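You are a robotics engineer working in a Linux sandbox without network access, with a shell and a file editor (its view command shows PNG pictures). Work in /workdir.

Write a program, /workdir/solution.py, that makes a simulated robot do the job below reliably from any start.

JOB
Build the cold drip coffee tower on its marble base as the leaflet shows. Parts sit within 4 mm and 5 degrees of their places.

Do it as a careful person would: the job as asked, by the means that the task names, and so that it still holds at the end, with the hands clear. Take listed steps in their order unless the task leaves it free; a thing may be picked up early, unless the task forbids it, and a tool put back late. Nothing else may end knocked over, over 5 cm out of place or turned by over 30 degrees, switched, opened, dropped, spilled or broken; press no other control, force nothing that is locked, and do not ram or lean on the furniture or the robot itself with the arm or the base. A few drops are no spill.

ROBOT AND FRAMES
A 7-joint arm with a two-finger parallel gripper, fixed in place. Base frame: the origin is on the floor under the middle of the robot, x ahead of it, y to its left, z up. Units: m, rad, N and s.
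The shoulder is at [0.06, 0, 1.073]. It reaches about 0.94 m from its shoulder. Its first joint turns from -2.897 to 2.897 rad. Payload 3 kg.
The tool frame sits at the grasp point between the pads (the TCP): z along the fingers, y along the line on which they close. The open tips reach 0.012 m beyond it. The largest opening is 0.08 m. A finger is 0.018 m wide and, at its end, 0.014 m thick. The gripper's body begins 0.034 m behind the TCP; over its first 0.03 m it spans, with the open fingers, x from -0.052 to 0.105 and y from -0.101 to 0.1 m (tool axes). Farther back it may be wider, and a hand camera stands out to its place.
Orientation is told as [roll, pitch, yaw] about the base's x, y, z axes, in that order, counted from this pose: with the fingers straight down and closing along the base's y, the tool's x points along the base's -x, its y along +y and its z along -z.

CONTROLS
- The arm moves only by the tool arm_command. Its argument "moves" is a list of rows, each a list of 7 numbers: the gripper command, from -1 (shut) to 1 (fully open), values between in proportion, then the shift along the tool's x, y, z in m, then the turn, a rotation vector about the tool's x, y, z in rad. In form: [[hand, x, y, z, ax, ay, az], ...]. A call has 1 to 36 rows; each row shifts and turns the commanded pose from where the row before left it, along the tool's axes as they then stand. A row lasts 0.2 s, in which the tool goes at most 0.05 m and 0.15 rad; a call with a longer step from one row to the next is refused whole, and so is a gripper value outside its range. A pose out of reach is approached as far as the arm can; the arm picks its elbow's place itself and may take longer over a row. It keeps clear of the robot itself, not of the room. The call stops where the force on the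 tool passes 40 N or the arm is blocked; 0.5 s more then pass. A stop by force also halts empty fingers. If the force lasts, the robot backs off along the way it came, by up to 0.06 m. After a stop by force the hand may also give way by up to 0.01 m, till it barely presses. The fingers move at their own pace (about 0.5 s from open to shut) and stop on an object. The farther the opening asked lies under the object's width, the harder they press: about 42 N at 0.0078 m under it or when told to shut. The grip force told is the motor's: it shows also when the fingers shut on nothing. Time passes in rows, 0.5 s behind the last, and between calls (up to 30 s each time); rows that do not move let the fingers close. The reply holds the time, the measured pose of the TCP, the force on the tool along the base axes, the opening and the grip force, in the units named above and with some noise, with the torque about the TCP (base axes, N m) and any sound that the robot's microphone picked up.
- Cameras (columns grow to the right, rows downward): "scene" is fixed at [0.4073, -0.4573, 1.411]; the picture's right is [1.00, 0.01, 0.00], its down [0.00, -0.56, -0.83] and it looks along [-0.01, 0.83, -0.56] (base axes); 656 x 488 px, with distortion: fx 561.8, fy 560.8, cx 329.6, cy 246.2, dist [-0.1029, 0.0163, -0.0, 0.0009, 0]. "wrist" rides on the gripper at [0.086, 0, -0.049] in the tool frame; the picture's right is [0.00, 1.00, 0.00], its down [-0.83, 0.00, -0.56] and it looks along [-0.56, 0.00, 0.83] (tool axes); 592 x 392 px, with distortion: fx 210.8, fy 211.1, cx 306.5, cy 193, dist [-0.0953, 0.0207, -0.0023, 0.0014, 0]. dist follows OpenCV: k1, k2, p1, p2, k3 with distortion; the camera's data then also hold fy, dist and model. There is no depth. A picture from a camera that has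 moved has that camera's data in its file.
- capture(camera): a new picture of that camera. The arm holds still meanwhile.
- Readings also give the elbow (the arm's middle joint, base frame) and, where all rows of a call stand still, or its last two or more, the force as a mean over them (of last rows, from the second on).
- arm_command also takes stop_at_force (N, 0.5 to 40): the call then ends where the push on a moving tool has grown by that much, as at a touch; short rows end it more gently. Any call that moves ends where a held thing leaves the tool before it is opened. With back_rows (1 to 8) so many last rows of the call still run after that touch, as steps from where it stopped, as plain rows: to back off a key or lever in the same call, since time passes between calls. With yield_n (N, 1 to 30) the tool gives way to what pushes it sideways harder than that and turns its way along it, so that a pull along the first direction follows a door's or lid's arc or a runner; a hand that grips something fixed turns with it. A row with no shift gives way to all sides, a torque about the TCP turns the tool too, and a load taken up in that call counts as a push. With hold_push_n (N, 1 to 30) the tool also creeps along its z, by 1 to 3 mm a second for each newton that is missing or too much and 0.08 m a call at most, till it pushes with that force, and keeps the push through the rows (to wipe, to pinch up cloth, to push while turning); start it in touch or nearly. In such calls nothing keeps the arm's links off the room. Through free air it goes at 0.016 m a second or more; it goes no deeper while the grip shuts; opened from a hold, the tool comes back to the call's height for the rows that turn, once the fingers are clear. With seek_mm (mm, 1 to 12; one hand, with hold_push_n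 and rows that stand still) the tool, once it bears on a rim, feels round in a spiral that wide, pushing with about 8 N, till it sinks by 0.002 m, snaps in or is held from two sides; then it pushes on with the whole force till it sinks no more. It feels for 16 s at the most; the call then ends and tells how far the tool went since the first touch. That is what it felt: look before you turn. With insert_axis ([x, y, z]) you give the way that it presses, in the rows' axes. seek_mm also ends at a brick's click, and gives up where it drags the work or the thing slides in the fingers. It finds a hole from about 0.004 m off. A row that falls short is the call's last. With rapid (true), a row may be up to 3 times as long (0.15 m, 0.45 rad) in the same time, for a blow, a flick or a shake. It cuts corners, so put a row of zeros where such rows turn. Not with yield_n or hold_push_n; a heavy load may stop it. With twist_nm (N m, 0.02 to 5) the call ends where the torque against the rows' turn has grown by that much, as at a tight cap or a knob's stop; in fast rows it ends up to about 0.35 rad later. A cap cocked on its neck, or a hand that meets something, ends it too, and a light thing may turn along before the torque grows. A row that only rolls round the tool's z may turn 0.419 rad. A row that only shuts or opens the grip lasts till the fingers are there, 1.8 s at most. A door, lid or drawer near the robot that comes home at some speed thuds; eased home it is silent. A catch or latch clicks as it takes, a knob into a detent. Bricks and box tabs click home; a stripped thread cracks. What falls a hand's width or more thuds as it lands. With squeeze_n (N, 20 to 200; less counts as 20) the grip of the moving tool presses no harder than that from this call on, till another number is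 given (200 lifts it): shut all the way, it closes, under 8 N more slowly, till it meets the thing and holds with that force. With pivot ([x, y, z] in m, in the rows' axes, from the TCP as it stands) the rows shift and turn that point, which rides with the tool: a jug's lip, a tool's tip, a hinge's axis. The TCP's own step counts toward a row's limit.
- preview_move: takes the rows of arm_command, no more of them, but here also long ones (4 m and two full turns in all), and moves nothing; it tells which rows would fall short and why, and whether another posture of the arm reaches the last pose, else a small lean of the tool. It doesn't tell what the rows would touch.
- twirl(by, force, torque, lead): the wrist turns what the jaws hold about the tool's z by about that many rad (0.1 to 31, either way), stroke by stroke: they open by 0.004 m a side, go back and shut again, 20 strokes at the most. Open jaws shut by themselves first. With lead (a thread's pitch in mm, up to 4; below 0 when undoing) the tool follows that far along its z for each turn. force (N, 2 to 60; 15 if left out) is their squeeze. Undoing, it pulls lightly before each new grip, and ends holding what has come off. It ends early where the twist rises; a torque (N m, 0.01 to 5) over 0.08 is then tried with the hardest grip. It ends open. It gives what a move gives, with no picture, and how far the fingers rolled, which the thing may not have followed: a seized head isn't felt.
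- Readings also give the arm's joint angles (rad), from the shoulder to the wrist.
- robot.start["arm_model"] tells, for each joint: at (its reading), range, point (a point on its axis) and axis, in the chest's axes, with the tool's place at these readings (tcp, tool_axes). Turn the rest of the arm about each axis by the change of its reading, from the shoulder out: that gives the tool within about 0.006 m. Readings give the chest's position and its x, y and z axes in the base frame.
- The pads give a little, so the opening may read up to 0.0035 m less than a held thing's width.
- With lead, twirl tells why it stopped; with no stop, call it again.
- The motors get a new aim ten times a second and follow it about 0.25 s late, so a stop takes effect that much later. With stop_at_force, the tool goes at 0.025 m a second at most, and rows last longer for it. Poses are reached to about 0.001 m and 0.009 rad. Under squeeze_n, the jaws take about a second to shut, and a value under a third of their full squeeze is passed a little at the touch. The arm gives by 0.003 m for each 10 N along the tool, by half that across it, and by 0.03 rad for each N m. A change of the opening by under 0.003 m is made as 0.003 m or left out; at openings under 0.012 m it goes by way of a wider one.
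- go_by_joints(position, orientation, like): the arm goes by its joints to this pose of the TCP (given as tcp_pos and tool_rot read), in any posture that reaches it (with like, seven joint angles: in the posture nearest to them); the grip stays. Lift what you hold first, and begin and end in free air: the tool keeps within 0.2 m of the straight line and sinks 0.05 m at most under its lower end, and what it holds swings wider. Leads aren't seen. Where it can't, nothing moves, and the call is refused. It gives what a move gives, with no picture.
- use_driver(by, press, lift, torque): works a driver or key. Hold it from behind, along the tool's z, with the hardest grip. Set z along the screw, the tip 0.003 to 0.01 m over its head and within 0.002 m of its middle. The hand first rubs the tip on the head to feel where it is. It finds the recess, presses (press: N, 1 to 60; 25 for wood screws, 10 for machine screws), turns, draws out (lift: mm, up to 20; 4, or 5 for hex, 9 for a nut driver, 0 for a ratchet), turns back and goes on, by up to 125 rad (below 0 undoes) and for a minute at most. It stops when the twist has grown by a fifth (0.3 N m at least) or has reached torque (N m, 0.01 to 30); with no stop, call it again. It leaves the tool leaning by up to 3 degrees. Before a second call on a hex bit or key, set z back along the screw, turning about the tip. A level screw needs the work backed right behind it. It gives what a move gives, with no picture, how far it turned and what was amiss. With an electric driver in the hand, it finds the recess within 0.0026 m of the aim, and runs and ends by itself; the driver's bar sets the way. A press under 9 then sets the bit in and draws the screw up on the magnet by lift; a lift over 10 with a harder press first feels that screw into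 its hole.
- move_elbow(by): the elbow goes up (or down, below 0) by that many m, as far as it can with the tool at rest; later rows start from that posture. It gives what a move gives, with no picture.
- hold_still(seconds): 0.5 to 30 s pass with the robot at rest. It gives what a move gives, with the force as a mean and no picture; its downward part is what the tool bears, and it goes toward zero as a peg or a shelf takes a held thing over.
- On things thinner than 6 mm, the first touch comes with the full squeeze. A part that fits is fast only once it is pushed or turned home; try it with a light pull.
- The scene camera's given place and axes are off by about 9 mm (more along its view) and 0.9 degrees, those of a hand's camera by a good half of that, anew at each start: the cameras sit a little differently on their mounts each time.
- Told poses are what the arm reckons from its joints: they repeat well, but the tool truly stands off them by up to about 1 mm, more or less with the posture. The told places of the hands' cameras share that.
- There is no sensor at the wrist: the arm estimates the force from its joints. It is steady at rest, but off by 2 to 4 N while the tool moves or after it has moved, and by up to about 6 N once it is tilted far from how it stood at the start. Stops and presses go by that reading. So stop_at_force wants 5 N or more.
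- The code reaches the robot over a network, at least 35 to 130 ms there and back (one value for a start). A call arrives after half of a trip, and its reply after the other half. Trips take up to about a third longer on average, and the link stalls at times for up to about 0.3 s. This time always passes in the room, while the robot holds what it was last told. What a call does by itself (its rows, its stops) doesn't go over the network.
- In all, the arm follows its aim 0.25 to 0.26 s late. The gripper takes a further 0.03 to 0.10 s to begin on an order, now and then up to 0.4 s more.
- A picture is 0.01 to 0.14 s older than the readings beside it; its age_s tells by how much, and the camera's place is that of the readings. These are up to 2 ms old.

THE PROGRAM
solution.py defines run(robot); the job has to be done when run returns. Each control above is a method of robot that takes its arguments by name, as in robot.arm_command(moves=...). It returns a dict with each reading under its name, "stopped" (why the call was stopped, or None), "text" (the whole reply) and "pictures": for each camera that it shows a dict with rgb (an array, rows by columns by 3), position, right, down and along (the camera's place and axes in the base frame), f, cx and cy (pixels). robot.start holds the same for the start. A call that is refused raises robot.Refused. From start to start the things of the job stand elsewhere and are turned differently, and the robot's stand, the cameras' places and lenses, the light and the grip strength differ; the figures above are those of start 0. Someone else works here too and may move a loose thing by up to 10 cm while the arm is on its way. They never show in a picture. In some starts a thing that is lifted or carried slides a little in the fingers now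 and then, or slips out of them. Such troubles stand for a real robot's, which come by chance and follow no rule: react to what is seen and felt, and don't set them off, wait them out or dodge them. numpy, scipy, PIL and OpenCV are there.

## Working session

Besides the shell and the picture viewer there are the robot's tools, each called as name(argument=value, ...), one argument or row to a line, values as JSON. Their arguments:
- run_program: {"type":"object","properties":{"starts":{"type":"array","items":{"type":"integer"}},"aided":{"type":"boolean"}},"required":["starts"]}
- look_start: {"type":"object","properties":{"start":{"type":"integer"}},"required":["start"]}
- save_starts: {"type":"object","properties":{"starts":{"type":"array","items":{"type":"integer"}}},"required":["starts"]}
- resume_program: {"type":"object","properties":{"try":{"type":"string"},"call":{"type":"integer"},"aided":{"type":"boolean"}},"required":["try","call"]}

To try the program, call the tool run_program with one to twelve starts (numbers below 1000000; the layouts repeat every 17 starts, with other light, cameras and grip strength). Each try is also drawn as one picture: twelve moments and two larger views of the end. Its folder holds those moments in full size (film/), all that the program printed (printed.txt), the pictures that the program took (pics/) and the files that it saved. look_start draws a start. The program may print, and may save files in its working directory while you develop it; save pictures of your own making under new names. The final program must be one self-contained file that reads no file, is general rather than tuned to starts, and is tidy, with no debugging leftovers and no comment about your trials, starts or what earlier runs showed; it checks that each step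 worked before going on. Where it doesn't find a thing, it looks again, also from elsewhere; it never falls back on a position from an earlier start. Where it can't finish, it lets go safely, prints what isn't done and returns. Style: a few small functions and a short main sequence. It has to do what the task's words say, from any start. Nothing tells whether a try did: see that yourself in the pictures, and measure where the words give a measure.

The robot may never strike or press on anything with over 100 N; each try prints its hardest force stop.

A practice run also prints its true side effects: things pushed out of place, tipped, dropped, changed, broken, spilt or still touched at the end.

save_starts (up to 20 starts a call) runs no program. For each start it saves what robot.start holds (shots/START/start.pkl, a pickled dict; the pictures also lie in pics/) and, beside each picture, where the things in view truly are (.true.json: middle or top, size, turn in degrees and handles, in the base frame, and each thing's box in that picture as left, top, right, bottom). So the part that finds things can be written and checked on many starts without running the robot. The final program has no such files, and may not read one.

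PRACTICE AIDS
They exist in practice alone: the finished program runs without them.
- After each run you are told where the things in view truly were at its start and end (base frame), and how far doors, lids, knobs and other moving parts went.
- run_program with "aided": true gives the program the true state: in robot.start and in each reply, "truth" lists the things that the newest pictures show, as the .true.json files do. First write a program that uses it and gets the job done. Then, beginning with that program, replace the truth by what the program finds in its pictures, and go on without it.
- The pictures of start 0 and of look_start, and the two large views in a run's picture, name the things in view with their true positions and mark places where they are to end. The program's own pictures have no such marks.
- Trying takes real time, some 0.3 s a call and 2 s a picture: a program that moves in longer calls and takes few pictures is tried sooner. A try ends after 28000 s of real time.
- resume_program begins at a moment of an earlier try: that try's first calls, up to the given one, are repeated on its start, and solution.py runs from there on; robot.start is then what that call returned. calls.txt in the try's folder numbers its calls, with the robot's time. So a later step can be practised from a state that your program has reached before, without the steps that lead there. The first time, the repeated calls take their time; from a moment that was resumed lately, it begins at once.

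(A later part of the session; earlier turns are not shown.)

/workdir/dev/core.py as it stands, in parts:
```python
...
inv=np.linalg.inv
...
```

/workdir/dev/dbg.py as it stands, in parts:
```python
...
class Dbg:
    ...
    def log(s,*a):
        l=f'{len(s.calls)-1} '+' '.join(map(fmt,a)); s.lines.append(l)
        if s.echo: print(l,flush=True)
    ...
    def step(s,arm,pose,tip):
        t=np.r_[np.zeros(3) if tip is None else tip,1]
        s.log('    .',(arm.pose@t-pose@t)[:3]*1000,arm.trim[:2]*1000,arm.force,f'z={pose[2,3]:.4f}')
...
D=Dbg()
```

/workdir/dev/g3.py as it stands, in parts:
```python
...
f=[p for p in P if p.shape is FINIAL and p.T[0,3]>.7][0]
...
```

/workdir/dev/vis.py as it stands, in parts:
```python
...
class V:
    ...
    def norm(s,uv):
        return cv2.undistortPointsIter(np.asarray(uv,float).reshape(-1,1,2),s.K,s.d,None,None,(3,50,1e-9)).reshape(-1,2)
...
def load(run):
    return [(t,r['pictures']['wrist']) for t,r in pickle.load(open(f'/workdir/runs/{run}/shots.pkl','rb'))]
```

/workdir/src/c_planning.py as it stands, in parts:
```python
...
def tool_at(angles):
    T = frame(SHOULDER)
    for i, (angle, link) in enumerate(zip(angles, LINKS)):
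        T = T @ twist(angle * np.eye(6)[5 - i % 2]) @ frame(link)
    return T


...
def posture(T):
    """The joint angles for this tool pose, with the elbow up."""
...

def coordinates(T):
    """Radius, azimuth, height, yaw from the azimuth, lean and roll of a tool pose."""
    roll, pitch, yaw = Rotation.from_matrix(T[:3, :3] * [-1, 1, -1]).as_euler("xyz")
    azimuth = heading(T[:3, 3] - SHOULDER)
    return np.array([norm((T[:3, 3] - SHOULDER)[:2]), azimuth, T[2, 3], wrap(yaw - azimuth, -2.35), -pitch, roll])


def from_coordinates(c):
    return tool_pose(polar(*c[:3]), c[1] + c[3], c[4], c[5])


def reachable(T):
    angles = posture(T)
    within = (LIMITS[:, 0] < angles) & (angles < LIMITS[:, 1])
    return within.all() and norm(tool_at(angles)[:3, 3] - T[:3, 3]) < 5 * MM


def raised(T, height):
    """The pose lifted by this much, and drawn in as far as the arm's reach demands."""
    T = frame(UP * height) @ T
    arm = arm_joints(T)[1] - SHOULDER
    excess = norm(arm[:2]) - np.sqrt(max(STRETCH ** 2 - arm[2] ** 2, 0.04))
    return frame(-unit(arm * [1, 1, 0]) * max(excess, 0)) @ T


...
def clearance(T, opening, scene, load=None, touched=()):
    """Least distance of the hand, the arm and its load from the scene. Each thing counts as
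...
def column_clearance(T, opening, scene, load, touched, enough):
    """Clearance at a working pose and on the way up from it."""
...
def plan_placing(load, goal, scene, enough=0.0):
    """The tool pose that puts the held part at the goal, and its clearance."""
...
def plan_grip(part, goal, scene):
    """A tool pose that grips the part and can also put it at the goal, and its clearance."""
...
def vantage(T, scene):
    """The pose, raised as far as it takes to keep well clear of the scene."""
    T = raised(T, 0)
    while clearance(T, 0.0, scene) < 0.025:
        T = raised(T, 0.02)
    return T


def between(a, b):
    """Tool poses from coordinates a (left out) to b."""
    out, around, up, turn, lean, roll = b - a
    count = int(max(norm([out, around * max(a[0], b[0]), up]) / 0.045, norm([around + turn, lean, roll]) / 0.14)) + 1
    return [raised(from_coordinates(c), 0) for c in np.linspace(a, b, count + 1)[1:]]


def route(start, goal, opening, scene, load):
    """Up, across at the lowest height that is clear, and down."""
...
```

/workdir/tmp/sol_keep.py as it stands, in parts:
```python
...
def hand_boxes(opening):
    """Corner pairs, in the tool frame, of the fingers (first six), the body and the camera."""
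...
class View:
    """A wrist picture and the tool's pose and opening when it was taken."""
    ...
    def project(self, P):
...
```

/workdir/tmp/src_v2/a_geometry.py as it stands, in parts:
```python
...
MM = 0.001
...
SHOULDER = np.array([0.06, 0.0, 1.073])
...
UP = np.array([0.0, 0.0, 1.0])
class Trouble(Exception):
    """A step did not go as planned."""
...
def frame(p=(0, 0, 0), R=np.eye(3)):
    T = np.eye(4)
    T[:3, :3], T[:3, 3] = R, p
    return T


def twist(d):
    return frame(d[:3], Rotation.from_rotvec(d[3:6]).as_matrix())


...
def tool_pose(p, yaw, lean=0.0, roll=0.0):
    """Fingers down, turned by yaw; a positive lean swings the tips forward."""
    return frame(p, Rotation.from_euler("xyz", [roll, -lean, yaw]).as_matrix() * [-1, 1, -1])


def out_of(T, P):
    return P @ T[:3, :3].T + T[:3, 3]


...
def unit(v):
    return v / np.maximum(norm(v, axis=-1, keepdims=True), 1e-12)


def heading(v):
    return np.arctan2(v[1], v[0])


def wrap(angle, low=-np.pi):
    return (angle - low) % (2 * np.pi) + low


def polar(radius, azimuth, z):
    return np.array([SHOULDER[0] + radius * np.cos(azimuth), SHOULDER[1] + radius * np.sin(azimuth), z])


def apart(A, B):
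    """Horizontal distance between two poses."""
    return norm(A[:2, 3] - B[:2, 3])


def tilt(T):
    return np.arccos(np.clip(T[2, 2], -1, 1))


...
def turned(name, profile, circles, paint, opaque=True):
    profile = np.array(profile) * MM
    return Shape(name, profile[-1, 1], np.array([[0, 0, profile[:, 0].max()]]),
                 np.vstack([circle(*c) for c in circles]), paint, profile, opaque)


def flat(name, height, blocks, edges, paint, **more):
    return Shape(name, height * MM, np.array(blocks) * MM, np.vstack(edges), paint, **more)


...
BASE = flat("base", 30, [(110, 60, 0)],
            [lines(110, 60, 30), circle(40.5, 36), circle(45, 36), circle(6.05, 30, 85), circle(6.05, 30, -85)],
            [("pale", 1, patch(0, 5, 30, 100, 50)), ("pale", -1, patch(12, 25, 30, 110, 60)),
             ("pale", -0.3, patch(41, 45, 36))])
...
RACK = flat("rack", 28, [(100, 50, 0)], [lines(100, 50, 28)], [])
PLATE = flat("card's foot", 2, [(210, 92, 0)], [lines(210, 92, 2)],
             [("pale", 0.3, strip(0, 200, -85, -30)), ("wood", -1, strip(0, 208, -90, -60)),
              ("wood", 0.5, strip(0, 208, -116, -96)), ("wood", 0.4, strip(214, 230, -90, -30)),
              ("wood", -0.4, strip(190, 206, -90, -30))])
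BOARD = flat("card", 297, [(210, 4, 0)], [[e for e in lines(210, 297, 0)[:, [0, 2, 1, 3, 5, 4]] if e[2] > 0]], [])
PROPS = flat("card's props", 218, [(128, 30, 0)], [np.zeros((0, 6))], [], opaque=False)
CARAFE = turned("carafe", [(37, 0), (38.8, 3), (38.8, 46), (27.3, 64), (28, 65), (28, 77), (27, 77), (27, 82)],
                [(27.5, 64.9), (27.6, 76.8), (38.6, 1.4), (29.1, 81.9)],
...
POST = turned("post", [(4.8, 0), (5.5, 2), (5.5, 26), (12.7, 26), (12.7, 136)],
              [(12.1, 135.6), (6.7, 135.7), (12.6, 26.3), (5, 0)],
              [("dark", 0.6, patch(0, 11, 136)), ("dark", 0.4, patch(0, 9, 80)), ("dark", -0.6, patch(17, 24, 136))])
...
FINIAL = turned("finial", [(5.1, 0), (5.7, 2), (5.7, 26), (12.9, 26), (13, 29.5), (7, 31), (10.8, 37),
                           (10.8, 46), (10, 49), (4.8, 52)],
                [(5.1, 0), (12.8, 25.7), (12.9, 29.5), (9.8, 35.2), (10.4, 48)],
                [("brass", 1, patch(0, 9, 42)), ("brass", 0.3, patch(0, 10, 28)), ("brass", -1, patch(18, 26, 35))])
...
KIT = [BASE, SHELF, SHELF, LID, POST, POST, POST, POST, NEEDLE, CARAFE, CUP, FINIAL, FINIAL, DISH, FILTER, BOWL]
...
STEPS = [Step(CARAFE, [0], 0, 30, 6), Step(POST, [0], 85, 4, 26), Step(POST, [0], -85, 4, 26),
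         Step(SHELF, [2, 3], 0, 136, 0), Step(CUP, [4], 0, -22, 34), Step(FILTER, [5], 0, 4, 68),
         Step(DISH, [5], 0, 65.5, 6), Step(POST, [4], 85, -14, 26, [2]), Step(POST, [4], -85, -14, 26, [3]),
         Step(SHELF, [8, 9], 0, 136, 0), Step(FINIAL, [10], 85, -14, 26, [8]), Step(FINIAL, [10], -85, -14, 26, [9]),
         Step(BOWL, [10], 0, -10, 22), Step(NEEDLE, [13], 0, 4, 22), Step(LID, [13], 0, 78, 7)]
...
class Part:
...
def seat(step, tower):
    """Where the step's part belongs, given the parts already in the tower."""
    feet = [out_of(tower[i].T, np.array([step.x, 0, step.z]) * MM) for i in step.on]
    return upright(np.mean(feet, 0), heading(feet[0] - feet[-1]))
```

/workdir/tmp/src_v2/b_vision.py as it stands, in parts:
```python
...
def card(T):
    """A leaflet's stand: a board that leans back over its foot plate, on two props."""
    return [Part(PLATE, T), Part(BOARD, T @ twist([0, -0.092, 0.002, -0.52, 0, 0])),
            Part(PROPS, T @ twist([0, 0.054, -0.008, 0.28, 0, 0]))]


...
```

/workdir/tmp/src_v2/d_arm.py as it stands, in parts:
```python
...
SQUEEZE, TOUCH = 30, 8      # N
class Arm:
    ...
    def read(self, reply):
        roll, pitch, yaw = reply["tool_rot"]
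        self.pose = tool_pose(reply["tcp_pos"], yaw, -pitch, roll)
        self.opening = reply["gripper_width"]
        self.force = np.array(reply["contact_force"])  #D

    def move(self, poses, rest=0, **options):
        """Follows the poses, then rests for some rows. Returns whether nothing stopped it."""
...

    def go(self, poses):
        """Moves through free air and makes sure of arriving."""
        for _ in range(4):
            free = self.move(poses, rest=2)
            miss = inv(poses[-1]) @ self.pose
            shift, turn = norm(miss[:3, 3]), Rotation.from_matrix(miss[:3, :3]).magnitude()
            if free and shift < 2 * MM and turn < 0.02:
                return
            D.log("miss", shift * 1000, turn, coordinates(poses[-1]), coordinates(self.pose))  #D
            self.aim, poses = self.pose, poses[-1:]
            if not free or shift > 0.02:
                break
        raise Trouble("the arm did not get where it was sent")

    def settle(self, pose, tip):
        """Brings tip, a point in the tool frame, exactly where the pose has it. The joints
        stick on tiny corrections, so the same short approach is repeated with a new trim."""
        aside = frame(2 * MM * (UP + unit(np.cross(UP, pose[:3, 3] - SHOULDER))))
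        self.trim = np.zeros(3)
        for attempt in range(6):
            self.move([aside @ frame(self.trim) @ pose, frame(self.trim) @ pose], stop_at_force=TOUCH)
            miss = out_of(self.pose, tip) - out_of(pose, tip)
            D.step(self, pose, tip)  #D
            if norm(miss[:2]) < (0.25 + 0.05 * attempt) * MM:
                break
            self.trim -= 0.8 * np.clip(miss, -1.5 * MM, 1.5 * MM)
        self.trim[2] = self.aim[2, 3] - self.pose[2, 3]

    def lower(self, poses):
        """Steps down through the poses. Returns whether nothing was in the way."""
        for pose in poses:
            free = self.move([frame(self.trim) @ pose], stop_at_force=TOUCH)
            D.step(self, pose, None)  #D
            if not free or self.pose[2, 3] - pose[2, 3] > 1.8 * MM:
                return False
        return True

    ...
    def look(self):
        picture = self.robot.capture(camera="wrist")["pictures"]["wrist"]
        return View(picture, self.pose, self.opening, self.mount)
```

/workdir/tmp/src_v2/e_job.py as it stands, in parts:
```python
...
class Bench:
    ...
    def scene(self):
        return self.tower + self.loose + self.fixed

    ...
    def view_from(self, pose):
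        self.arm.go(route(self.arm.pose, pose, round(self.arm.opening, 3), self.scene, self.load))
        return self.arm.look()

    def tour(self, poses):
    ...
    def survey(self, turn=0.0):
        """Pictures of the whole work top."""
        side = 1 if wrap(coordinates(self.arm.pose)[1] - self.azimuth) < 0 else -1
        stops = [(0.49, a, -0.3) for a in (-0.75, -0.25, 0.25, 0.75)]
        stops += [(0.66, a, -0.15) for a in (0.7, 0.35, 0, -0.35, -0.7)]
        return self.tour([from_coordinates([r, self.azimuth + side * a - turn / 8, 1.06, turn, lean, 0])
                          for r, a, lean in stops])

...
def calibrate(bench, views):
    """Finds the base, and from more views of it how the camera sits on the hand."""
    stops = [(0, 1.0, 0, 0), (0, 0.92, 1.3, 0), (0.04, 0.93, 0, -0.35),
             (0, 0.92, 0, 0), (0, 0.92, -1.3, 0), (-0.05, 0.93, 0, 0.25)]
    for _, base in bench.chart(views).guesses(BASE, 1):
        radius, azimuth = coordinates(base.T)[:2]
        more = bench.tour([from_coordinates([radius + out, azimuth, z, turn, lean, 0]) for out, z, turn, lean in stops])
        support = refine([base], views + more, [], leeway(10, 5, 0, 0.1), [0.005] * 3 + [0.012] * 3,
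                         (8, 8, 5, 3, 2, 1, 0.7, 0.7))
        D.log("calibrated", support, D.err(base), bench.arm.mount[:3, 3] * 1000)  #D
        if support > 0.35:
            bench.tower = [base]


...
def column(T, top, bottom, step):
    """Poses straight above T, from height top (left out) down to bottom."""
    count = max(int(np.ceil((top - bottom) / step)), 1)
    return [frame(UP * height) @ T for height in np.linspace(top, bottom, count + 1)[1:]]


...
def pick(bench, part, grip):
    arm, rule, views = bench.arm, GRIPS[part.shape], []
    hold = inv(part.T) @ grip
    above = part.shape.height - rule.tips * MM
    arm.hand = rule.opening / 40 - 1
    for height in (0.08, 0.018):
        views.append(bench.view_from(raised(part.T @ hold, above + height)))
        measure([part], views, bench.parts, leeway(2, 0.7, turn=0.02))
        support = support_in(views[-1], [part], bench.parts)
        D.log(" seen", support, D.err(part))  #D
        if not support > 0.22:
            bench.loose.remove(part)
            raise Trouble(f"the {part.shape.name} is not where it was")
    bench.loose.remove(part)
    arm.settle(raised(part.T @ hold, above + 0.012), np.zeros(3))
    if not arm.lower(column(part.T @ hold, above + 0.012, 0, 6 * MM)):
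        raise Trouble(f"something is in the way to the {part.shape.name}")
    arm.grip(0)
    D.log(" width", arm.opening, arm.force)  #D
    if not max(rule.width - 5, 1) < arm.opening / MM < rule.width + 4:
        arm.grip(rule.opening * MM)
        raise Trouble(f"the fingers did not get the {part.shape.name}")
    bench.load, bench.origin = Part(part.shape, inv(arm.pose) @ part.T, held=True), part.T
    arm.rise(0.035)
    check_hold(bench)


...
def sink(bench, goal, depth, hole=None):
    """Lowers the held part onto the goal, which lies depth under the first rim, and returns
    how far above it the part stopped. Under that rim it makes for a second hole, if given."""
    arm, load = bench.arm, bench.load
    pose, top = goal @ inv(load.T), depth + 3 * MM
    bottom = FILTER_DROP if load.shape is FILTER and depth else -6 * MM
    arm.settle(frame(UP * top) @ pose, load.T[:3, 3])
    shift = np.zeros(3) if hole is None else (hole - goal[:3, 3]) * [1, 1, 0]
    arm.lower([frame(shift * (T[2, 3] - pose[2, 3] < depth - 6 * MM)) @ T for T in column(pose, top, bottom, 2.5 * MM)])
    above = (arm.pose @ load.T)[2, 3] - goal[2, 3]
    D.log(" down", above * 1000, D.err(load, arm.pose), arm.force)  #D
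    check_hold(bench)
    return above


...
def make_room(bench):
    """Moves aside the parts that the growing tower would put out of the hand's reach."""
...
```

```bash
cd /workdir; python3 - <<'E'
p='src/c_planning.py'; s=open(p).read()
a=s.index('def between(a, b):')
s=s[:a]+'''def shaft(T, level):
    """Poses from T up to this level, as straight up as the arm's reach allows."""
    height = level - T[2, 3]
    return [T] + [raised(T, h) for h in np.linspace(0, height, int(height / 0.045) + 2)[1:] if h > MM]


def sweep(start, goal, step):
    """Evenly spaced postures from one tool pose to another, at most step apart in any joint."""
    a, b = posture(start), posture(goal)
    return np.linspace(a, b, int(abs(b - a).max() / step) + 2)


def crossing(start, goal, opening, scene, load):
    """The lowest level at which the arm can swing from above start to above goal."""
    for level in np.arange(max(start[2, 3], goal[2, 3], 0.92 + (load.T[2, 3] if load else 0)), 1.36, 0.025):
        postures = sweep(shaft(start, level)[-1], shaft(goal, level)[-1], 0.05)
        if all(clearance(tool_at(angles), opening, scene, load) > 0.025 for angles in postures):
            return level
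    raise Trouble("there is no clear way for the arm")
'''
s=s.replace('''    while clearance(T, 0.0, scene) < 0.025:''','''    while clearance(T, 0.0, scene) < 0.03:''')
s=s.replace('''def coordinates(T):
    """Radius, azimuth, height, yaw from the azimuth, lean and roll of a tool pose."""
    roll, pitch, yaw = Rotation.from_matrix(T[:3, :3] * [-1, 1, -1]).as_euler("xyz")
    azimuth = heading(T[:3, 3] - SHOULDER)
    return np.array([norm((T[:3, 3] - SHOULDER)[:2]), azimuth, T[2, 3], wrap(yaw - azimuth, -2.35), -pitch, roll])


def from_coordinates(c):
    return tool_pose(polar(*c[:3]), c[1] + c[3], c[4], c[5])
''','''def orientation(T):
    return Rotation.from_matrix(T[:3, :3] * [-1, 1, -1]).as_euler("xyz")


def coordinates(T):
    """Radius, azimuth, height, yaw from the azimuth and lean of a tool pose."""
    (_, pitch, yaw), azimuth = orientation(T), heading(T[:3, 3] - SHOULDER)
    return np.array([norm((T[:3, 3] - SHOULDER)[:2]), azimuth, T[2, 3], wrap(yaw - azimuth, -2.35), -pitch])


def from_coordinates(radius, azimuth, z, turn, lean):
    return tool_pose(polar(radius, azimuth, z), azimuth + turn, lean)
''')
open(p,'w').write(s)

p='src/a_geometry.py'; s=open(p).read()
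s=s.replace('''def tilt(T):''','''def angle_between(A, B):
    return Rotation.from_matrix(A[:3, :3].T @ B[:3, :3]).magnitude()


def tilt(T):''')
s=s.replace('''CARAFE = turned(''','''OVERHANG = flat("card's top edge", 260, [(210, 4, 0)], [np.zeros((0, 6))], [], opaque=False)
CARAFE = turned(''',1)
open(p,'w').write(s)

p='src/b_vision.py'; s=open(p).read()
s=s.replace('''            Part(PROPS, T @ twist([0, 0.054, -0.008, 0.28, 0, 0]))]''','''            Part(PROPS, T @ twist([0, 0.054, -0.008, 0.28, 0, 0])), Part(OVERHANG, T @ frame([0, 0.0556, 0]))]''')
open(p,'w').write(s)

p='src/d_arm.py'; s=open(p).read()
a=s.index('    def go(self, poses):'); b=s.index('    def settle(')
s=s[:a]+'''    def go(self, poses, **options):
        """Moves through free air and makes sure of arriving."""
        for _ in range(4):
            free = self.move(poses, rest=2, **options)
            shift, turn = norm((poses[-1] - self.pose)[:3, 3]), angle_between(poses[-1], self.pose)
            if free and shift < 2 * MM and turn < 0.02:
                return
            D.log("miss", shift * 1000, turn, coordinates(poses[-1]), coordinates(self.pose))  #D
            self.aim, poses = self.pose, poses[-1:]
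            if not free or shift > 0.02:
                break
        raise Trouble("the arm did not get where it was sent")

    def swing(self, goal):
        """Goes to the goal by the joints, which also keeps the elbow up."""
        for angles in sweep(self.pose, goal, 1.2)[1:]:
            pose = tool_at(angles)
            reply = self.robot.go_by_joints(position=pose[:3, 3].tolist(), orientation=orientation(pose).tolist(),
                                            like=angles.tolist())
            self.read(reply)
            self.aim = self.pose if reply["stopped"] else pose
            if reply["stopped"]:
                D.log(reply["stopped"][:90], self.force)  #D
                raise Trouble("the arm was stopped on its way")

'''+s[b:]
a=s.index('    def settle('); b=s.index('    def lower(')
s=s[:a]+'''    def settle(self, pose, tip):
        """Brings tip, a point in the tool frame, exactly where the pose has it. The joints
        stick on tiny corrections, so the same short approach is repeated with a new trim.
        Returns whether nothing was in the way."""
        aside = frame(2 * MM * (UP + unit(np.cross(UP, pose[:3, 3] - SHOULDER))))
        self.trim = np.zeros(3)
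        for attempt in range(6):
            if not self.move([aside @ frame(self.trim) @ pose, frame(self.trim) @ pose], stop_at_force=TOUCH):
                return False
            miss = out_of(self.pose, tip) - out_of(pose, tip)
            D.step(self, pose, tip)  #D
            if norm(miss[:2]) < (0.25 + 0.05 * attempt) * MM:
                break
            self.trim -= 0.8 * np.clip(miss, -1.5 * MM, 1.5 * MM)
        self.trim[2] = self.aim[2, 3] - self.pose[2, 3]
        return True

'''+s[b:]
open(p,'w').write(s)

p='src/e_job.py'; s=open(p).read()
s=s.replace('''        self.arm.go(route(self.arm.pose, pose, round(self.arm.opening, 3), self.scene, self.load))
        return self.arm.look()
''','''        """Goes up, across and down to the pose, and takes a picture there."""
        arm, level = self.arm, max(self.arm.pose[2, 3], pose[2, 3])
        if apart(arm.pose, pose) > 0.03 or angle_between(arm.pose, pose) > 0.1:
            level = crossing(arm.pose, pose, round(arm.opening, 3), self.scene, self.load)
            arm.go(shaft(arm.pose, level))
            arm.swing(shaft(pose, level)[-1])
        arm.go(shaft(pose, level)[::-1], stop_at_force=2 * TOUCH)
        return arm.look()
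''')
s=s.replace('''from_coordinates([r, self.azimuth + side * a - turn / 8, 1.06, turn, lean, 0])
                          for''','''from_coordinates(r, self.azimuth + side * a - turn / 8, 1.06, turn, lean)
                          for''')
s=s.replace('from_coordinates([radius + out, azimuth, z, turn, lean, 0])','from_coordinates(radius + out, azimuth, z, turn, lean)')
s=s.replace('''    arm.settle(raised(part.T @ hold, above + 0.012), np.zeros(3))
    if not arm.lower(column(part.T @ hold, above + 0.012, 0, 6 * MM)):''','''    if not (arm.settle(raised(part.T @ hold, above + 0.012), np.zeros(3))
            and arm.lower(column(part.T @ hold, above + 0.012, 0, 6 * MM))):''')
s=s.replace('''    arm.settle(frame(UP * top) @ pose, load.T[:3, 3])
    shift = np.zeros(3) if hole is None else (hole - goal[:3, 3]) * [1, 1, 0]
    arm.lower([frame(shift * (T[2, 3] - pose[2, 3] < depth - 6 * MM)) @ T for T in column(pose, top, bottom, 2.5 * MM)])
''','''    shift = np.zeros(3) if hole is None else (hole - goal[:3, 3]) * [1, 1, 0]
    if arm.settle(frame(UP * top) @ pose, load.T[:3, 3]):
        arm.lower([frame(shift * (T[2, 3] - pose[2, 3] < depth - 6 * MM)) @ T
                   for T in column(pose, top, bottom, 2.5 * MM)])
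''')
open(p,'w').write(s)
E
ls runs/*/scene.pkl; cat dev/g3.py
cat > dev/p3.py <<'E'
from off import *
import off
D.echo=True
BY={s.name:s for s in KIT+[RACK,PLATE,BOARD,PROPS,OVERHANG]}
def load_scene(n):
    L,spots=pickle.load(open(f'../runs/{n}/scene.pkl','rb')); P=[Part(BY[a],T) for a,T in L]
    class J: pass
    j=J(); j.tower=[p for p in P if p.shape is BASE]; j.loose=[p for p in P if p.shape in KIT and p.shape is not BASE]
    j.fixed=[p for p in P if p.shape is RACK]+[q for p in P if p.shape is PLATE for q in card(p.T)]; j.spots=spots; j.steps_left=STEPS; j.scene=j.tower+j.loose+j.fixed
    return j
if __name__=='__main__':
  for n in sys.argv[1].split(',') if sys.argv[1]!='all' else sorted(f.split('/')[2] for f in glob.glob('../runs/*/scene.pkl')):
    j=load_scene(n); print(n,int(n.split('start')[1])%17)
    off.pick=off.put_down=lambda *a: None
    t0=time.process_time(); make_room(j); print('  t',round(time.process_time()-t0),flush=True)
E
cd dev; OMP_NUM_THREADS=1 timeout 560 python3 p3.py all
```

```text
runs/015_start13/scene.pkl
runs/015_start14/scene.pkl
runs/017_start34/scene.pkl
runs/017_start35/scene.pkl
runs/017_start36/scene.pkl
runs/017_start37/scene.pkl
runs/017_start38/scene.pkl
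runs/017_start39/scene.pkl
runs/017_start40/scene.pkl
runs/017_start41/scene.pkl
runs/017_start42/scene.pkl
runs/017_start43/scene.pkl
runs/017_start44/scene.pkl
runs/017_start45/scene.pkl
from off import *
SH={s.name:s for s in KIT+[RACK,PLATE,BOARD,PROPS]}
S,spots=pickle.load(open('../runs/017_start39/scene.pkl','rb'))
P=[Part(SH[n],T) for n,T in S]
f=[p for p in P if p.shape is FINIAL and p.T[0,3]>.7][0]
R=[]
for T in grip_poses(f):
    load=Part(FINIAL,inv(T)@f.T,True); R.append((column_clearance(T,.038,P,load,[f],-.5),T))
R.sort(key=lambda r:-r[0])
for room,T in R[:6]:
    print(round(room*1000,1),coordinates(T)[3:5],[(p.shape.name,round(c*1000,1)) for p in P if p is not f and (c:=column_clearance(T,.038,[p],None,[],-.5))<.012], 'self',round(clearance(T,.038,[f],None,[f])*1000,1))
015_start13 13
-1 rooms ((car 28) (pos 9) (pos 9) (she 34) (cup 22) (fil 26) (dis 35) (pos 9) (pos 21) (she 20) (fin 20) (fin 10) (bow 22) (nee 19) (lid 30))
  t 6
015_start14 14
-1 rooms ((car 28) (pos 7) (pos 5) (she 34) (cup 22) (fil 26) (dis 35) (pos 5) (pos 21) (she 29) (fin 15) (fin 23) (bow 16) (nee 19) (lid 29))
  t 8
017_start34 0
-1 rooms ((car 28) (pos 10) (pos 9) (she 34) (cup 22) (fil 26) (dis 35) (pos 9) (pos 21) (she 20) (fin 15) (fin -1000) (bow 22) (nee 19) (lid 29))
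-1  spot [0.57 0.46] 13.9
-1  spot [0.54 0.40] 13.9
-1  spot [0.63 0.49] 2.13
-1  spot [0.46 0.59] -1000
-1  spot [0.41 0.61] -1000
-1 STEP 0 finial ASIDE 13.9 [0.96 0.15]
  t 42
017_start35 1
-1 rooms ((car 26) (pos 5) (pos 5) (she 29) (cup 22) (fil 26) (dis 23) (pos 4) (pos 19) (she 25) (fin 16) (fin 14) (bow 15) (nee 19) (lid 29))
  t 7
017_start36 2
-1 rooms ((car 28) (pos 7) (pos 7) (she 29) (cup 19) (fil 26) (dis 35) (pos 9) (pos 21) (she 18) (fin 16) (fin 13) (bow 15) (nee 19) (lid 29))
  t 7
017_start37 3
-1 rooms ((car 28) (pos 8) (pos 7) (she 26) (cup 22) (fil 26) (dis 35) (pos 8) (pos 21) (she 16) (fin 25) (fin 25) (bow 20) (nee 19) (lid 29))
  t 7
017_start38 4
-1 rooms ((car 15) (pos 7) (pos 7) (she 29) (cup 15) (fil 23) (dis 27) (pos 7) (pos 20) (she 20) (fin 11) (fin 10) (bow 22) (nee 19) (lid 29))
  t 8
017_start39 5
-1 rooms ((car 28) (pos 7) (pos 7) (she 29) (cup 22) (fil 23) (dis 15) (pos 6) (pos 21) (she 20) (fin 25) (fin -1000) (bow 19) (nee 19) (lid 29))
-1  spot [0.53 0.46] -1000
-1  spot [0.69 0.37] -1000
-1  spot [0.59 0.44] -1000
-1  spot [0.51 0.03] -1000
-1  spot [0.59 0.01] -1000
  t 46
017_start40 6
-1 rooms ((car 28) (pos 8) (pos 8) (she 17) (cup 22) (fil 19) (dis 30) (pos 8) (pos 21) (she 14) (fin 26) (fin 26) (bow 17) (nee 19) (lid 24))
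  t 6
017_start41 7
-1 rooms ((car 22) (pos 8) (pos 6) (she 29) (cup 22) (fil 26) (dis 17) (pos 6) (pos 21) (she 16) (fin 16) (fin -1000) (bow 16) (nee 19) (lid 25))
-1  spot [0.09 0.76] 0.727
-1  spot [0.36 0.38] 15.2
-1  spot [0.43 0.51] 0.388
-1  spot [0.02 0.74] 5.52
-1  spot [0.22 0.40] 14.4
-1 STEP 0 finial ASIDE 15.2 [-0.26 -0.00]
  t 51
017_start42 8
-1 rooms ((car 28) (pos 8) (pos 9) (she 34) (cup 15) (fil 23) (dis 21) (pos 9) (pos 21) (she 34) (fin 23) (fin 17) (bow 22) (nee 19) (lid 30))
  t 6
017_start43 9
-1 rooms ((car 17) (pos 9) (pos 6) (she 29) (cup 21) (fil 26) (dis 35) (pos 5) (pos 21) (she 15) (fin 26) (fin 17) (bow 16) (nee 19) (lid 29))
  t 7
017_start44 10
-1 rooms ((car 28) (pos 9) (pos 9) (she 29) (cup 16) (fil 26) (dis 20) (pos 8) (pos 21) (she 15) (fin 16) (fin -1000) (bow 22) (nee 19) (lid 29))
-1  spot [0.48 0.26] 15.3
-1  spot [0.54 0.36] 15.7
-1  spot [0.41 0.50] -1000
-1  spot [0.26 0.63] 6.16
-1  spot [0.23 0.56] 14.8
-1 STEP 0 finial ASIDE 15.3 [0.09 -0.00]
  t 51
017_start45 11
-1 rooms ((car 16) (pos 5) (pos 5) (she 29) (cup 22) (fil 23) (dis 35) (pos 4) (pos 21) (she 20) (fin 21) (fin 15) (bow 22) (nee 19) (lid 30))
  t 9
```

```bash
cd /workdir/dev; cat > g5.py <<'E'
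from p3 import *
def explain(T,opening,scene,part):
    return [(p.shape.name,round(c*1000,1)) for p in scene if p is not part and (c:=column_clearance(T,opening,[p],None,[part]+[q for q in scene if q.shape is RACK],-.5))<.014]
for n in ['017_start35','017_start45','017_start34']:
    j=load_scene(n); tower=j.tower+[Part(CARAFE,seat(STEPS[0],j.tower))]; loose=[p for p in j.loose if p.shape is not CARAFE]
    print(n,[(p.shape.name,np.round(np.r_[p.T[:2,3],np.degrees(heading(p.T[:,0]))],3).tolist()) for p in j.fixed if p.shape in(RACK,PLATE)])
    for p in loose:
        if p.shape is POST:
            T,room=plan_grip(p,seat(STEPS[1],tower),loose+tower+j.fixed)
            if T is None: print(p.T[:2,3],'none'); continue
            load=Part(POST,inv(T)@p.T,True); P,r2=plan_placing(load,seat(STEPS[1],tower),[q for q in loose+tower+j.fixed if q is not p])
            print(p.T[:2,3],round(room*1000,1),coordinates(T),posture(T)[4:6],explain(T,.039,loose+tower+j.fixed,p),'place',round(r2*1000,1),coordinates(P)[3:],posture(P)[4:6])
E
OMP_NUM_THREADS=1 timeout 300 python3 g5.py
```

```text
017_start35 [('rack', [0.611, 0.366, -44.804]), ("card's foot", [0.729, 0.473, 134.929]), ("card's foot", [0.346, 0.854, -45.042])]
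[0.6835 0.3323] 4.5 [0.7065 0.4897 0.8667 0.9203 0.45  ] [0.6881 0.5953] [('post', np.float64(4.5)), ('card', np.float64(13.9)), ("card's top edge", np.float64(5.7))] place 13.8 [-0.6885  0.45  ] [-0.9375  0.342 ]
[0.6478 0.3676] 1.3 [ 0.6933  0.5589  0.8672 -0.5519  0.6   ] [-1.1269  0.3206] [('post', np.float64(8.6)), ('post', np.float64(3.8)), ('card', np.float64(11.8)), ("card's top edge", np.float64(1.3))] place 12.7 [-0.514  0.6  ] [-1.4811  0.2539]
[0.5769 0.4381] 5.1 [ 0.6775  0.7031  0.8673 -0.5603  0.45  ] [-0.7418  0.3414] [('post', np.float64(5.1)), ('card', np.float64(13.2)), ("card's top edge", np.float64(5.2))] place 14.6 [-0.8631  0.45  ] [-0.8918  0.4435]
[0.6124 0.4031] 1.8 [0.6838 0.6304 0.8673 0.9238 0.6   ] [1.0104 0.5841] [('post', np.float64(3.6)), ('post', np.float64(7.6)), ('card', np.float64(12.3)), ("card's top edge", np.float64(1.8))] place 12.7 [-0.514  0.6  ] [-1.4811  0.2539]
017_start45 [('rack', [0.535, 0.367, -45.043]), ("card's foot", [0.274, 0.853, -44.945]), ("card's foot", [0.657, 0.474, 134.991]), ("card's foot", [0.944, 0.988, 135.091])]
[0.6073 0.3334] 4.8 [0.6409 0.5471 0.8678 0.8773 0.45  ] [0.8116 0.4887] [('post', np.float64(4.8)), ("card's top edge", np.float64(7.8))] place 13.5 [-0.6499  0.45  ] [-0.9103  0.3302]
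[0.5013 0.4395] 5.2 [ 0.6229  0.7834  0.8679 -0.6548  0.45  ] [-0.8887  0.3401] [('post', np.float64(5.2)), ("card's top edge", np.float64(6.4))] place 14.6 [-0.5626  0.45  ] [-0.9118  0.2809]
[0.5718 0.3686] 3.9 [ 0.6307  0.6242  0.8683 -0.6221  0.6   ] [-1.3019  0.3369] [('post', np.float64(8.6)), ('post', np.float64(4.0)), ('card', np.float64(14.0)), ("card's top edge", np.float64(3.9))] place 15.9 [-0.4753  0.6   ] [-1.4551  0.2301]
[0.5364 0.4041] 2.4 [ 0.6247  0.7034  0.8676 -0.5179  0.3   ] [-0.4293  0.3545] [('post', np.float64(2.4)), ('post', np.float64(5.0)), ('card', np.float64(9.2)), ("card's top edge", np.float64(2.6))] place 23.2 [-0.039  0.3  ] [-0.0464  0.2325]
017_start34 [('rack', [0.727, 0.377, -43.955]), ("card's foot", [0.476, 0.878, -45.145]), ("card's foot", [0.869, 0.473, 134.899])]
[0.692  0.4488] 9.8 [ 0.7752  0.6175  0.8682 -0.6261  0.6   ] [-0.8678  0.4567] [('post', np.float64(9.8)), ("card's top edge", np.float64(11.4))] place 15.7 [-0.6796  0.6   ] [-1.2255  0.3837]
[0.8002 0.3448] 7.4 [0.8165 0.436  0.868  1.1294 0.6   ] [0.7026 0.9649] [('post', np.float64(7.4)), ("card's top edge", np.float64(8.9))] place 15.7 [-0.6796  0.6   ] [-1.2255  0.3837]
[0.764  0.3792] 4.6 [ 0.7996  0.4941  0.868  -0.5055  0.6   ] [-0.7711  0.4036] [('post', np.float64(9.6)), ('post', np.float64(4.6)), ("card's top edge", np.float64(9.3))] place 15.7 [-0.6796  0.6   ] [-1.2255  0.3837]
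[0.7284 0.4145] 4.6 [ 0.7865  0.5551  0.868  -0.5569  0.6   ] [-0.8267  0.4207] [('post', np.float64(4.6)), ('post', np.float64(8.8)), ("card's top edge", np.float64(10.3))] place 15.7 [-0.6796  0.6   ] [-1.2255  0.3837]
```

View /workdir/runs/018_start56/film.png

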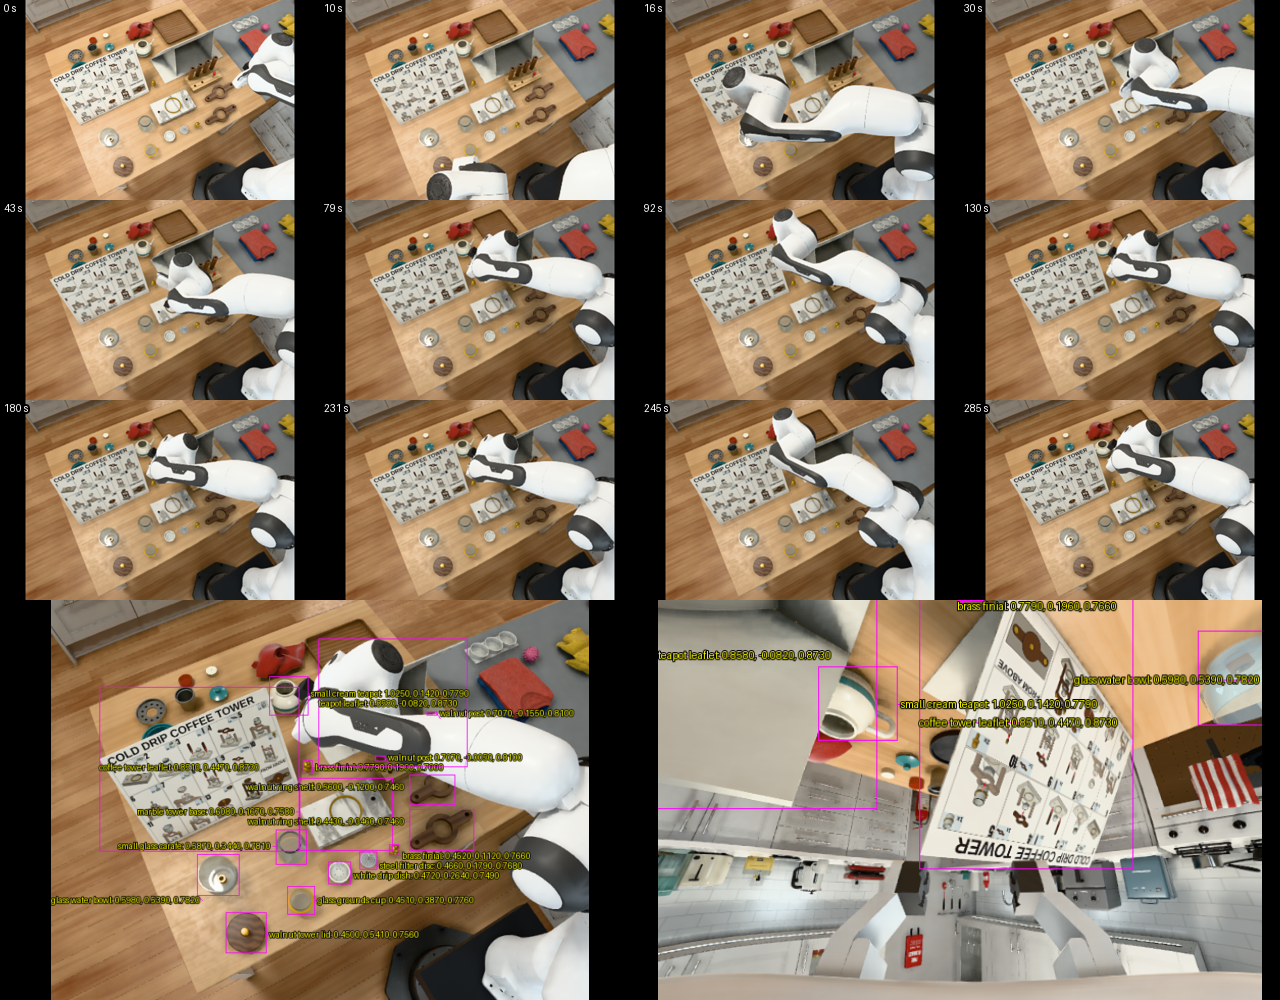

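```bash
cd /workdir/dev; cat > g6.py <<'E'
from p3 import *
j=load_scene('017_start39'); P=j.scene
print([(p.shape.name,np.round(np.r_[p.T[:2,3],np.degrees(heading(p.T[:,0]))],3).tolist()) for p in P])
f=[p for p in P if p.shape is FINIAL and p.T[0,3]>.7][0]
for wall in (1,0):
  Q=[p for p in P if wall or p.shape is not OVERHANG]
  R=[]
  for yaw in np.radians(np.arange(0,360,5)):
    for lean in np.arange(-.9,.91,.075):
        T=tool_pose(f.T[:3,3]+UP*(32+12*np.cos(lean)+9*abs(np.sin(lean)))*MM,yaw,lean)
        R.append((clearance(T,.038,Q,None,[f]),reachable(T),T))
  R.sort(key=lambda r:-r[0]); print('wall',wall)
  for room,ok,T in R[:4]+[r for r in R if r[1]][:8]:
    print(round(room*1000,1),ok,coordinates(T)[3:5],posture(T)[3:],[(p.shape.name,round(float(c)*1000,1)) for p in Q if p is not f and (c:=clearance(T,.038,[p],None,[]))<.012], 'self',round(clearance(T,.038,[f],None,[f])*1000,1))
E
OMP_NUM_THREADS=1 timeout 300 python3 g6.py
```

```text
[('base', [0.608, 0.167, 87.19]), ('dish', [0.472, 0.264, -0.099]), ('filter', [0.466, 0.178, 0.147]), ('needle', [0.653, -0.131, -1.38]), ('finial', [0.452, 0.111, 0.707]), ('post', [0.707, -0.156, 1.102]), ('shelf', [0.443, -0.046, 90.201]), ('post', [0.707, -0.006, -0.751]), ('shelf', [0.56, -0.12, 92.919]), ('post', [0.706, -0.105, -0.165]), ('lid', [0.45, 0.54, 0.361]), ('finial', [0.779, 0.195, 0.743]), ('post', [0.706, -0.056, 0.428]), ('bowl', [0.599, 0.538, -0.423]), ('cup', [0.452, 0.386, -0.673]), ('carafe', [0.588, 0.344, -0.824]), ('rack', [0.68, -0.081, -89.916]), ("card's foot", [0.85, -0.081, 89.925]), ('card', [0.942, -0.081, 89.925]), ("card's props", [0.796, -0.081, 89.925]), ("card's top edge", [0.794, -0.081, 89.925]), ("card's foot", [0.847, 0.445, -90.184]), ('card', [0.755, 0.446, -90.184]), ("card's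 props", [0.901, 0.445, -90.184]), ("card's top edge", [0.903, 0.445, -90.184])]
wall 1
5.0 False [ 3.0518 -0.9   ] [ 1.4406 -2.7187  0.1413 -0.3733] [("card's top edge", 6.2), ('card', 5.0)] self 20.7
3.3 False [ 3.0518 -0.825 ] [ 1.6829 -2.8745  0.3067 -0.1812] [("card's top edge", 3.3), ('card', 4.4)] self 21.2
1.7 False [ 2.9646 -0.9   ] [ 1.4911 -2.5155  0.1972 -0.525 ] [('card', 1.7)] self 20.7
1.0 False [ 2.9646 -0.825 ] [ 1.6549 -2.6361  0.2758 -0.3661] [('card', 1.0)] self 21.2
-1.4 True [-1.7478 -0.    ] [1.2743 0.     0.871  1.7478] [('card', 6.8), ("card's top edge", 6.2), ('card', -1.4)] self 26.0
-2.5 True [ 2.79  -0.375] [ 1.6038 -0.3988  0.3223 -2.4411] [("card's top edge", 5.5), ('card', -2.5)] self 24.5
-2.5 True [-0.3516  0.375 ] [ 1.6038 -0.3988  0.3223  0.7005] [('base', 8.8), ("card's top edge", 5.5), ('card', -2.5)] self 24.5
-2.5 True [ 1.8301 -0.075 ] [ 1.2989 -0.0976  0.8417 -1.7531] [('card', 6.9), ("card's top edge", -1.3), ('card', -2.5)] self 25.8
-2.5 True [-1.3115  0.075 ] [ 1.2989 -0.0976  0.8417  1.3885] [('card', -2.5)] self 25.8
-2.6 True [ 0.7829 -0.225 ] [ 0.9867 -0.1639  1.194  -0.6743] [('card', 2.5), ('card', -2.6)] self 25.2
-2.6 True [ 2.8773 -0.45  ] [ 1.6367 -0.5155  0.2094 -2.4205] [("card's top edge", 4.8), ('card', -2.6)] self 24.1
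-2.6 True [-0.2643  0.45  ] [ 1.6367 -0.5155  0.2094  0.7211] [('base', 0.8), ("card's top edge", 4.8), ('card', -2.6)] self 24.1
wall 0
9.3 True [ 3.6627 -0.825 ] [1.5662 1.7523 0.3754 1.0107] [("card's props", 9.3), ('card', 9.4)] self 21.2
9.2 False [ 3.6627 -0.75  ] [1.5586 1.5561 0.3332 1.2058] [("card's props", 10.5), ('card', 9.2)] self 21.7
9.0 False [0.5211 0.6   ] [ 1.5655  1.1021  0.3057 -1.5024] [('card', 9.0)] self 14.6
8.4 True [ 3.6627 -0.9   ] [1.5756 1.9049 0.4324 0.8565] [("card's props", 8.4), ('card', 9.6)] self 20.7
9.3 True [ 3.6627 -0.825 ] [1.5662 1.7523 0.3754 1.0107] [("card's props", 9.3), ('card', 9.4)] self 21.2
8.4 True [ 3.6627 -0.9   ] [1.5756 1.9049 0.4324 0.8565] [("card's props", 8.4), ('card', 9.6)] self 20.7
8.0 True [ 3.75 -0.75] [1.5632 1.4879 0.4016 1.1896] [("card's props", 8.0), ('card', 8.5)] self 21.7
7.1 True [ 3.5754 -0.9   ] [1.5662 2.0307 0.3686 0.8085] [('card', 7.1)] self 20.7
6.9 True [ 3.5754 -0.825 ] [1.5582 1.8669 0.3089 0.9763] [('card', 6.9)] self 21.2
5.8 True [0.3466 0.45  ] [ 1.6212  0.5947  0.2482 -0.872 ] [('card', 10.7), ('card', 5.8)] self 24.1
5.5 True [ 3.75  -0.825] [1.5687 1.6535 0.4431 1.0275] [("card's props", 5.5)] self 21.2
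5.5 True [0.2593 0.375 ] [ 1.6176  0.3199  0.2911 -0.5396] [('base', 11.2), ('card', 8.8), ('card', 5.5)] self 24.5
```

```bash
cd /workdir; cat > tmp/t_hand.py <<'E'
import numpy as np,pickle
from scipy.spatial.transform import Rotation
def run(robot):
    c=robot.start['pictures']['scene']; P=np.array(c['position']); X,Y,Z=(np.array(c[k]) for k in('right','down','along')); out=[]
    poses=[]
    for a in (0,90,180,270):
        x=np.cos(np.radians(a))*X+np.sin(np.radians(a))*Z; poses.append((P+.42*Z+.07*Y,np.c_[x,np.cross(Y,x),Y]))
    for a in (90,270,0,180):
        x=np.cos(np.radians(a))*X+np.sin(np.radians(a))*Y; poses.append((P+.36*Z,np.c_[x,np.cross(-Z,x),-Z]))
    for p,R in poses:
        R=Rotation.from_matrix(R).as_matrix()
        try: r=robot.go_by_joints(position=p.tolist(),orientation=Rotation.from_matrix(R*[-1,1,-1]).as_euler('xyz').tolist())
        except robot.Refused as e: print('refused',str(e)[:100]); continue
        r=robot.arm_command(moves=[[0,0,0,0,0,0,0]]*4)
        out.append((r['tcp_pos'],r['tool_rot'],r['gripper_width'],robot.capture(camera='scene')['pictures']['scene'],r['joint angles'])); print(r['stopped'])
    pickle.dump(out,open('hand.pkl','wb'))
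E
cp tmp/t_hand.py solution.py
```

```text
(no output)
```

run_program(
  starts=[0],
  aided=true,
)

```text
start 0: the program ran to its end; ended at 25 s after 16 calls; force stops 0; side effects: none; picture: runs/020_start0/film.png
truly, at the start (base frame, m): marble tower base middle [0.429, 0.436, 0.758], turned 84.0 degrees; walnut post middle [0.692, 0.449, 0.81], turned -44.0 degrees; walnut post middle [0.728, 0.414, 0.81], turned -44.0 degrees; walnut post middle [0.764, 0.38, 0.81], turned -44.0 degrees; walnut post middle [0.8, 0.345, 0.81], turned -44.0 degrees; walnut ring shelf middle [0.711, 0.231, 0.746], turned -44.0 degrees; brass finial middle [0.497, 0.609, 0.766], turned -16.0 degrees; walnut ring shelf middle [0.583, 0.196, 0.746], turned -44.0 degrees; brass finial middle [0.583, 0.343, 0.766], turned 32.0 degrees; small glass carafe middle [0.329, 0.614, 0.781], turned 41.0 degrees; glass grounds cup middle [0.582, 0.562, 0.776], turned -130.0 degrees; steel filter disc middle [0.127, 0.609, 0.768], turned 70.0 degrees; white drip dish middle [0.22, 0.523, 0.749], turned 168.0 degrees; glass water bowl middle [0.424, 0.693, 0.782], turned -37.0 degrees; red valve needle middle [0.745, 0.323, 0.775], turned -44.0 degrees; walnut tower lid middle [0.224, 0.674, 0.756], turned -40.0 degrees
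truly, at the end (base frame, m): marble tower base middle [0.429, 0.436, 0.758], turned 84.0 degrees; walnut post middle [0.692, 0.449, 0.81], turned -44.0 degrees; walnut post middle [0.728, 0.414, 0.81], turned -44.0 degrees; walnut post middle [0.764, 0.38, 0.81], turned -44.0 degrees; walnut post middle [0.8, 0.345, 0.81], turned -44.0 degrees; walnut ring shelf middle [0.711, 0.231, 0.746], turned -44.0 degrees; walnut ring shelf middle [0.583, 0.196, 0.746], turned -44.0 degrees; brass finial middle [0.583, 0.343, 0.766], turned 32.0 degrees; red valve needle middle [0.745, 0.323, 0.775], turned -44.0 degrees
None
None
None
None
refused it found no way there; nothing moved
refused it found no way there; nothing moved
refused it found no way there; nothing moved
refused it found no way there; nothing moved
```

```bash
cd /workdir; cp tmp/sol_keep.py solution.py; cd dev; cat > hand1.py <<'E'
from off import *
L=pickle.load(open('../runs/020_start0/hand.pkl','rb')); ims=[]
for pos,rot,w,pic,q in L:
    tool=tool_pose(pos,rot[2],-rot[1],rot[0]); cam=frame(pic['position'],Rotation.from_matrix(np.c_[pic['right'],pic['down'],pic['along']]).as_matrix())
    v=View(pic,tool,w,inv(tool)@cam); k=2
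    im=cv2.resize(np.ascontiguousarray(pic['rgb'][...,::-1]),None,fx=k,fy=k,interpolation=cv2.INTER_CUBIC)
    for lo,hi in hand_boxes(w):
        c=(v.project(out_of(tool,np.array(list(product(*zip(lo,hi))))))+.5)*k
        cv2.polylines(im,[cv2.convexHull(np.rint(c).astype(np.int32))],True,(255,0,255),1)
    ims.append(im[0:760,280:1040])
cv2.imwrite('../tmp/a.png',np.vstack([np.hstack(ims[:2]),np.hstack(ims[2:])]))
E
OMP_NUM_THREADS=1 timeout 100 python3 hand1.py
```

```text
(no output)
```

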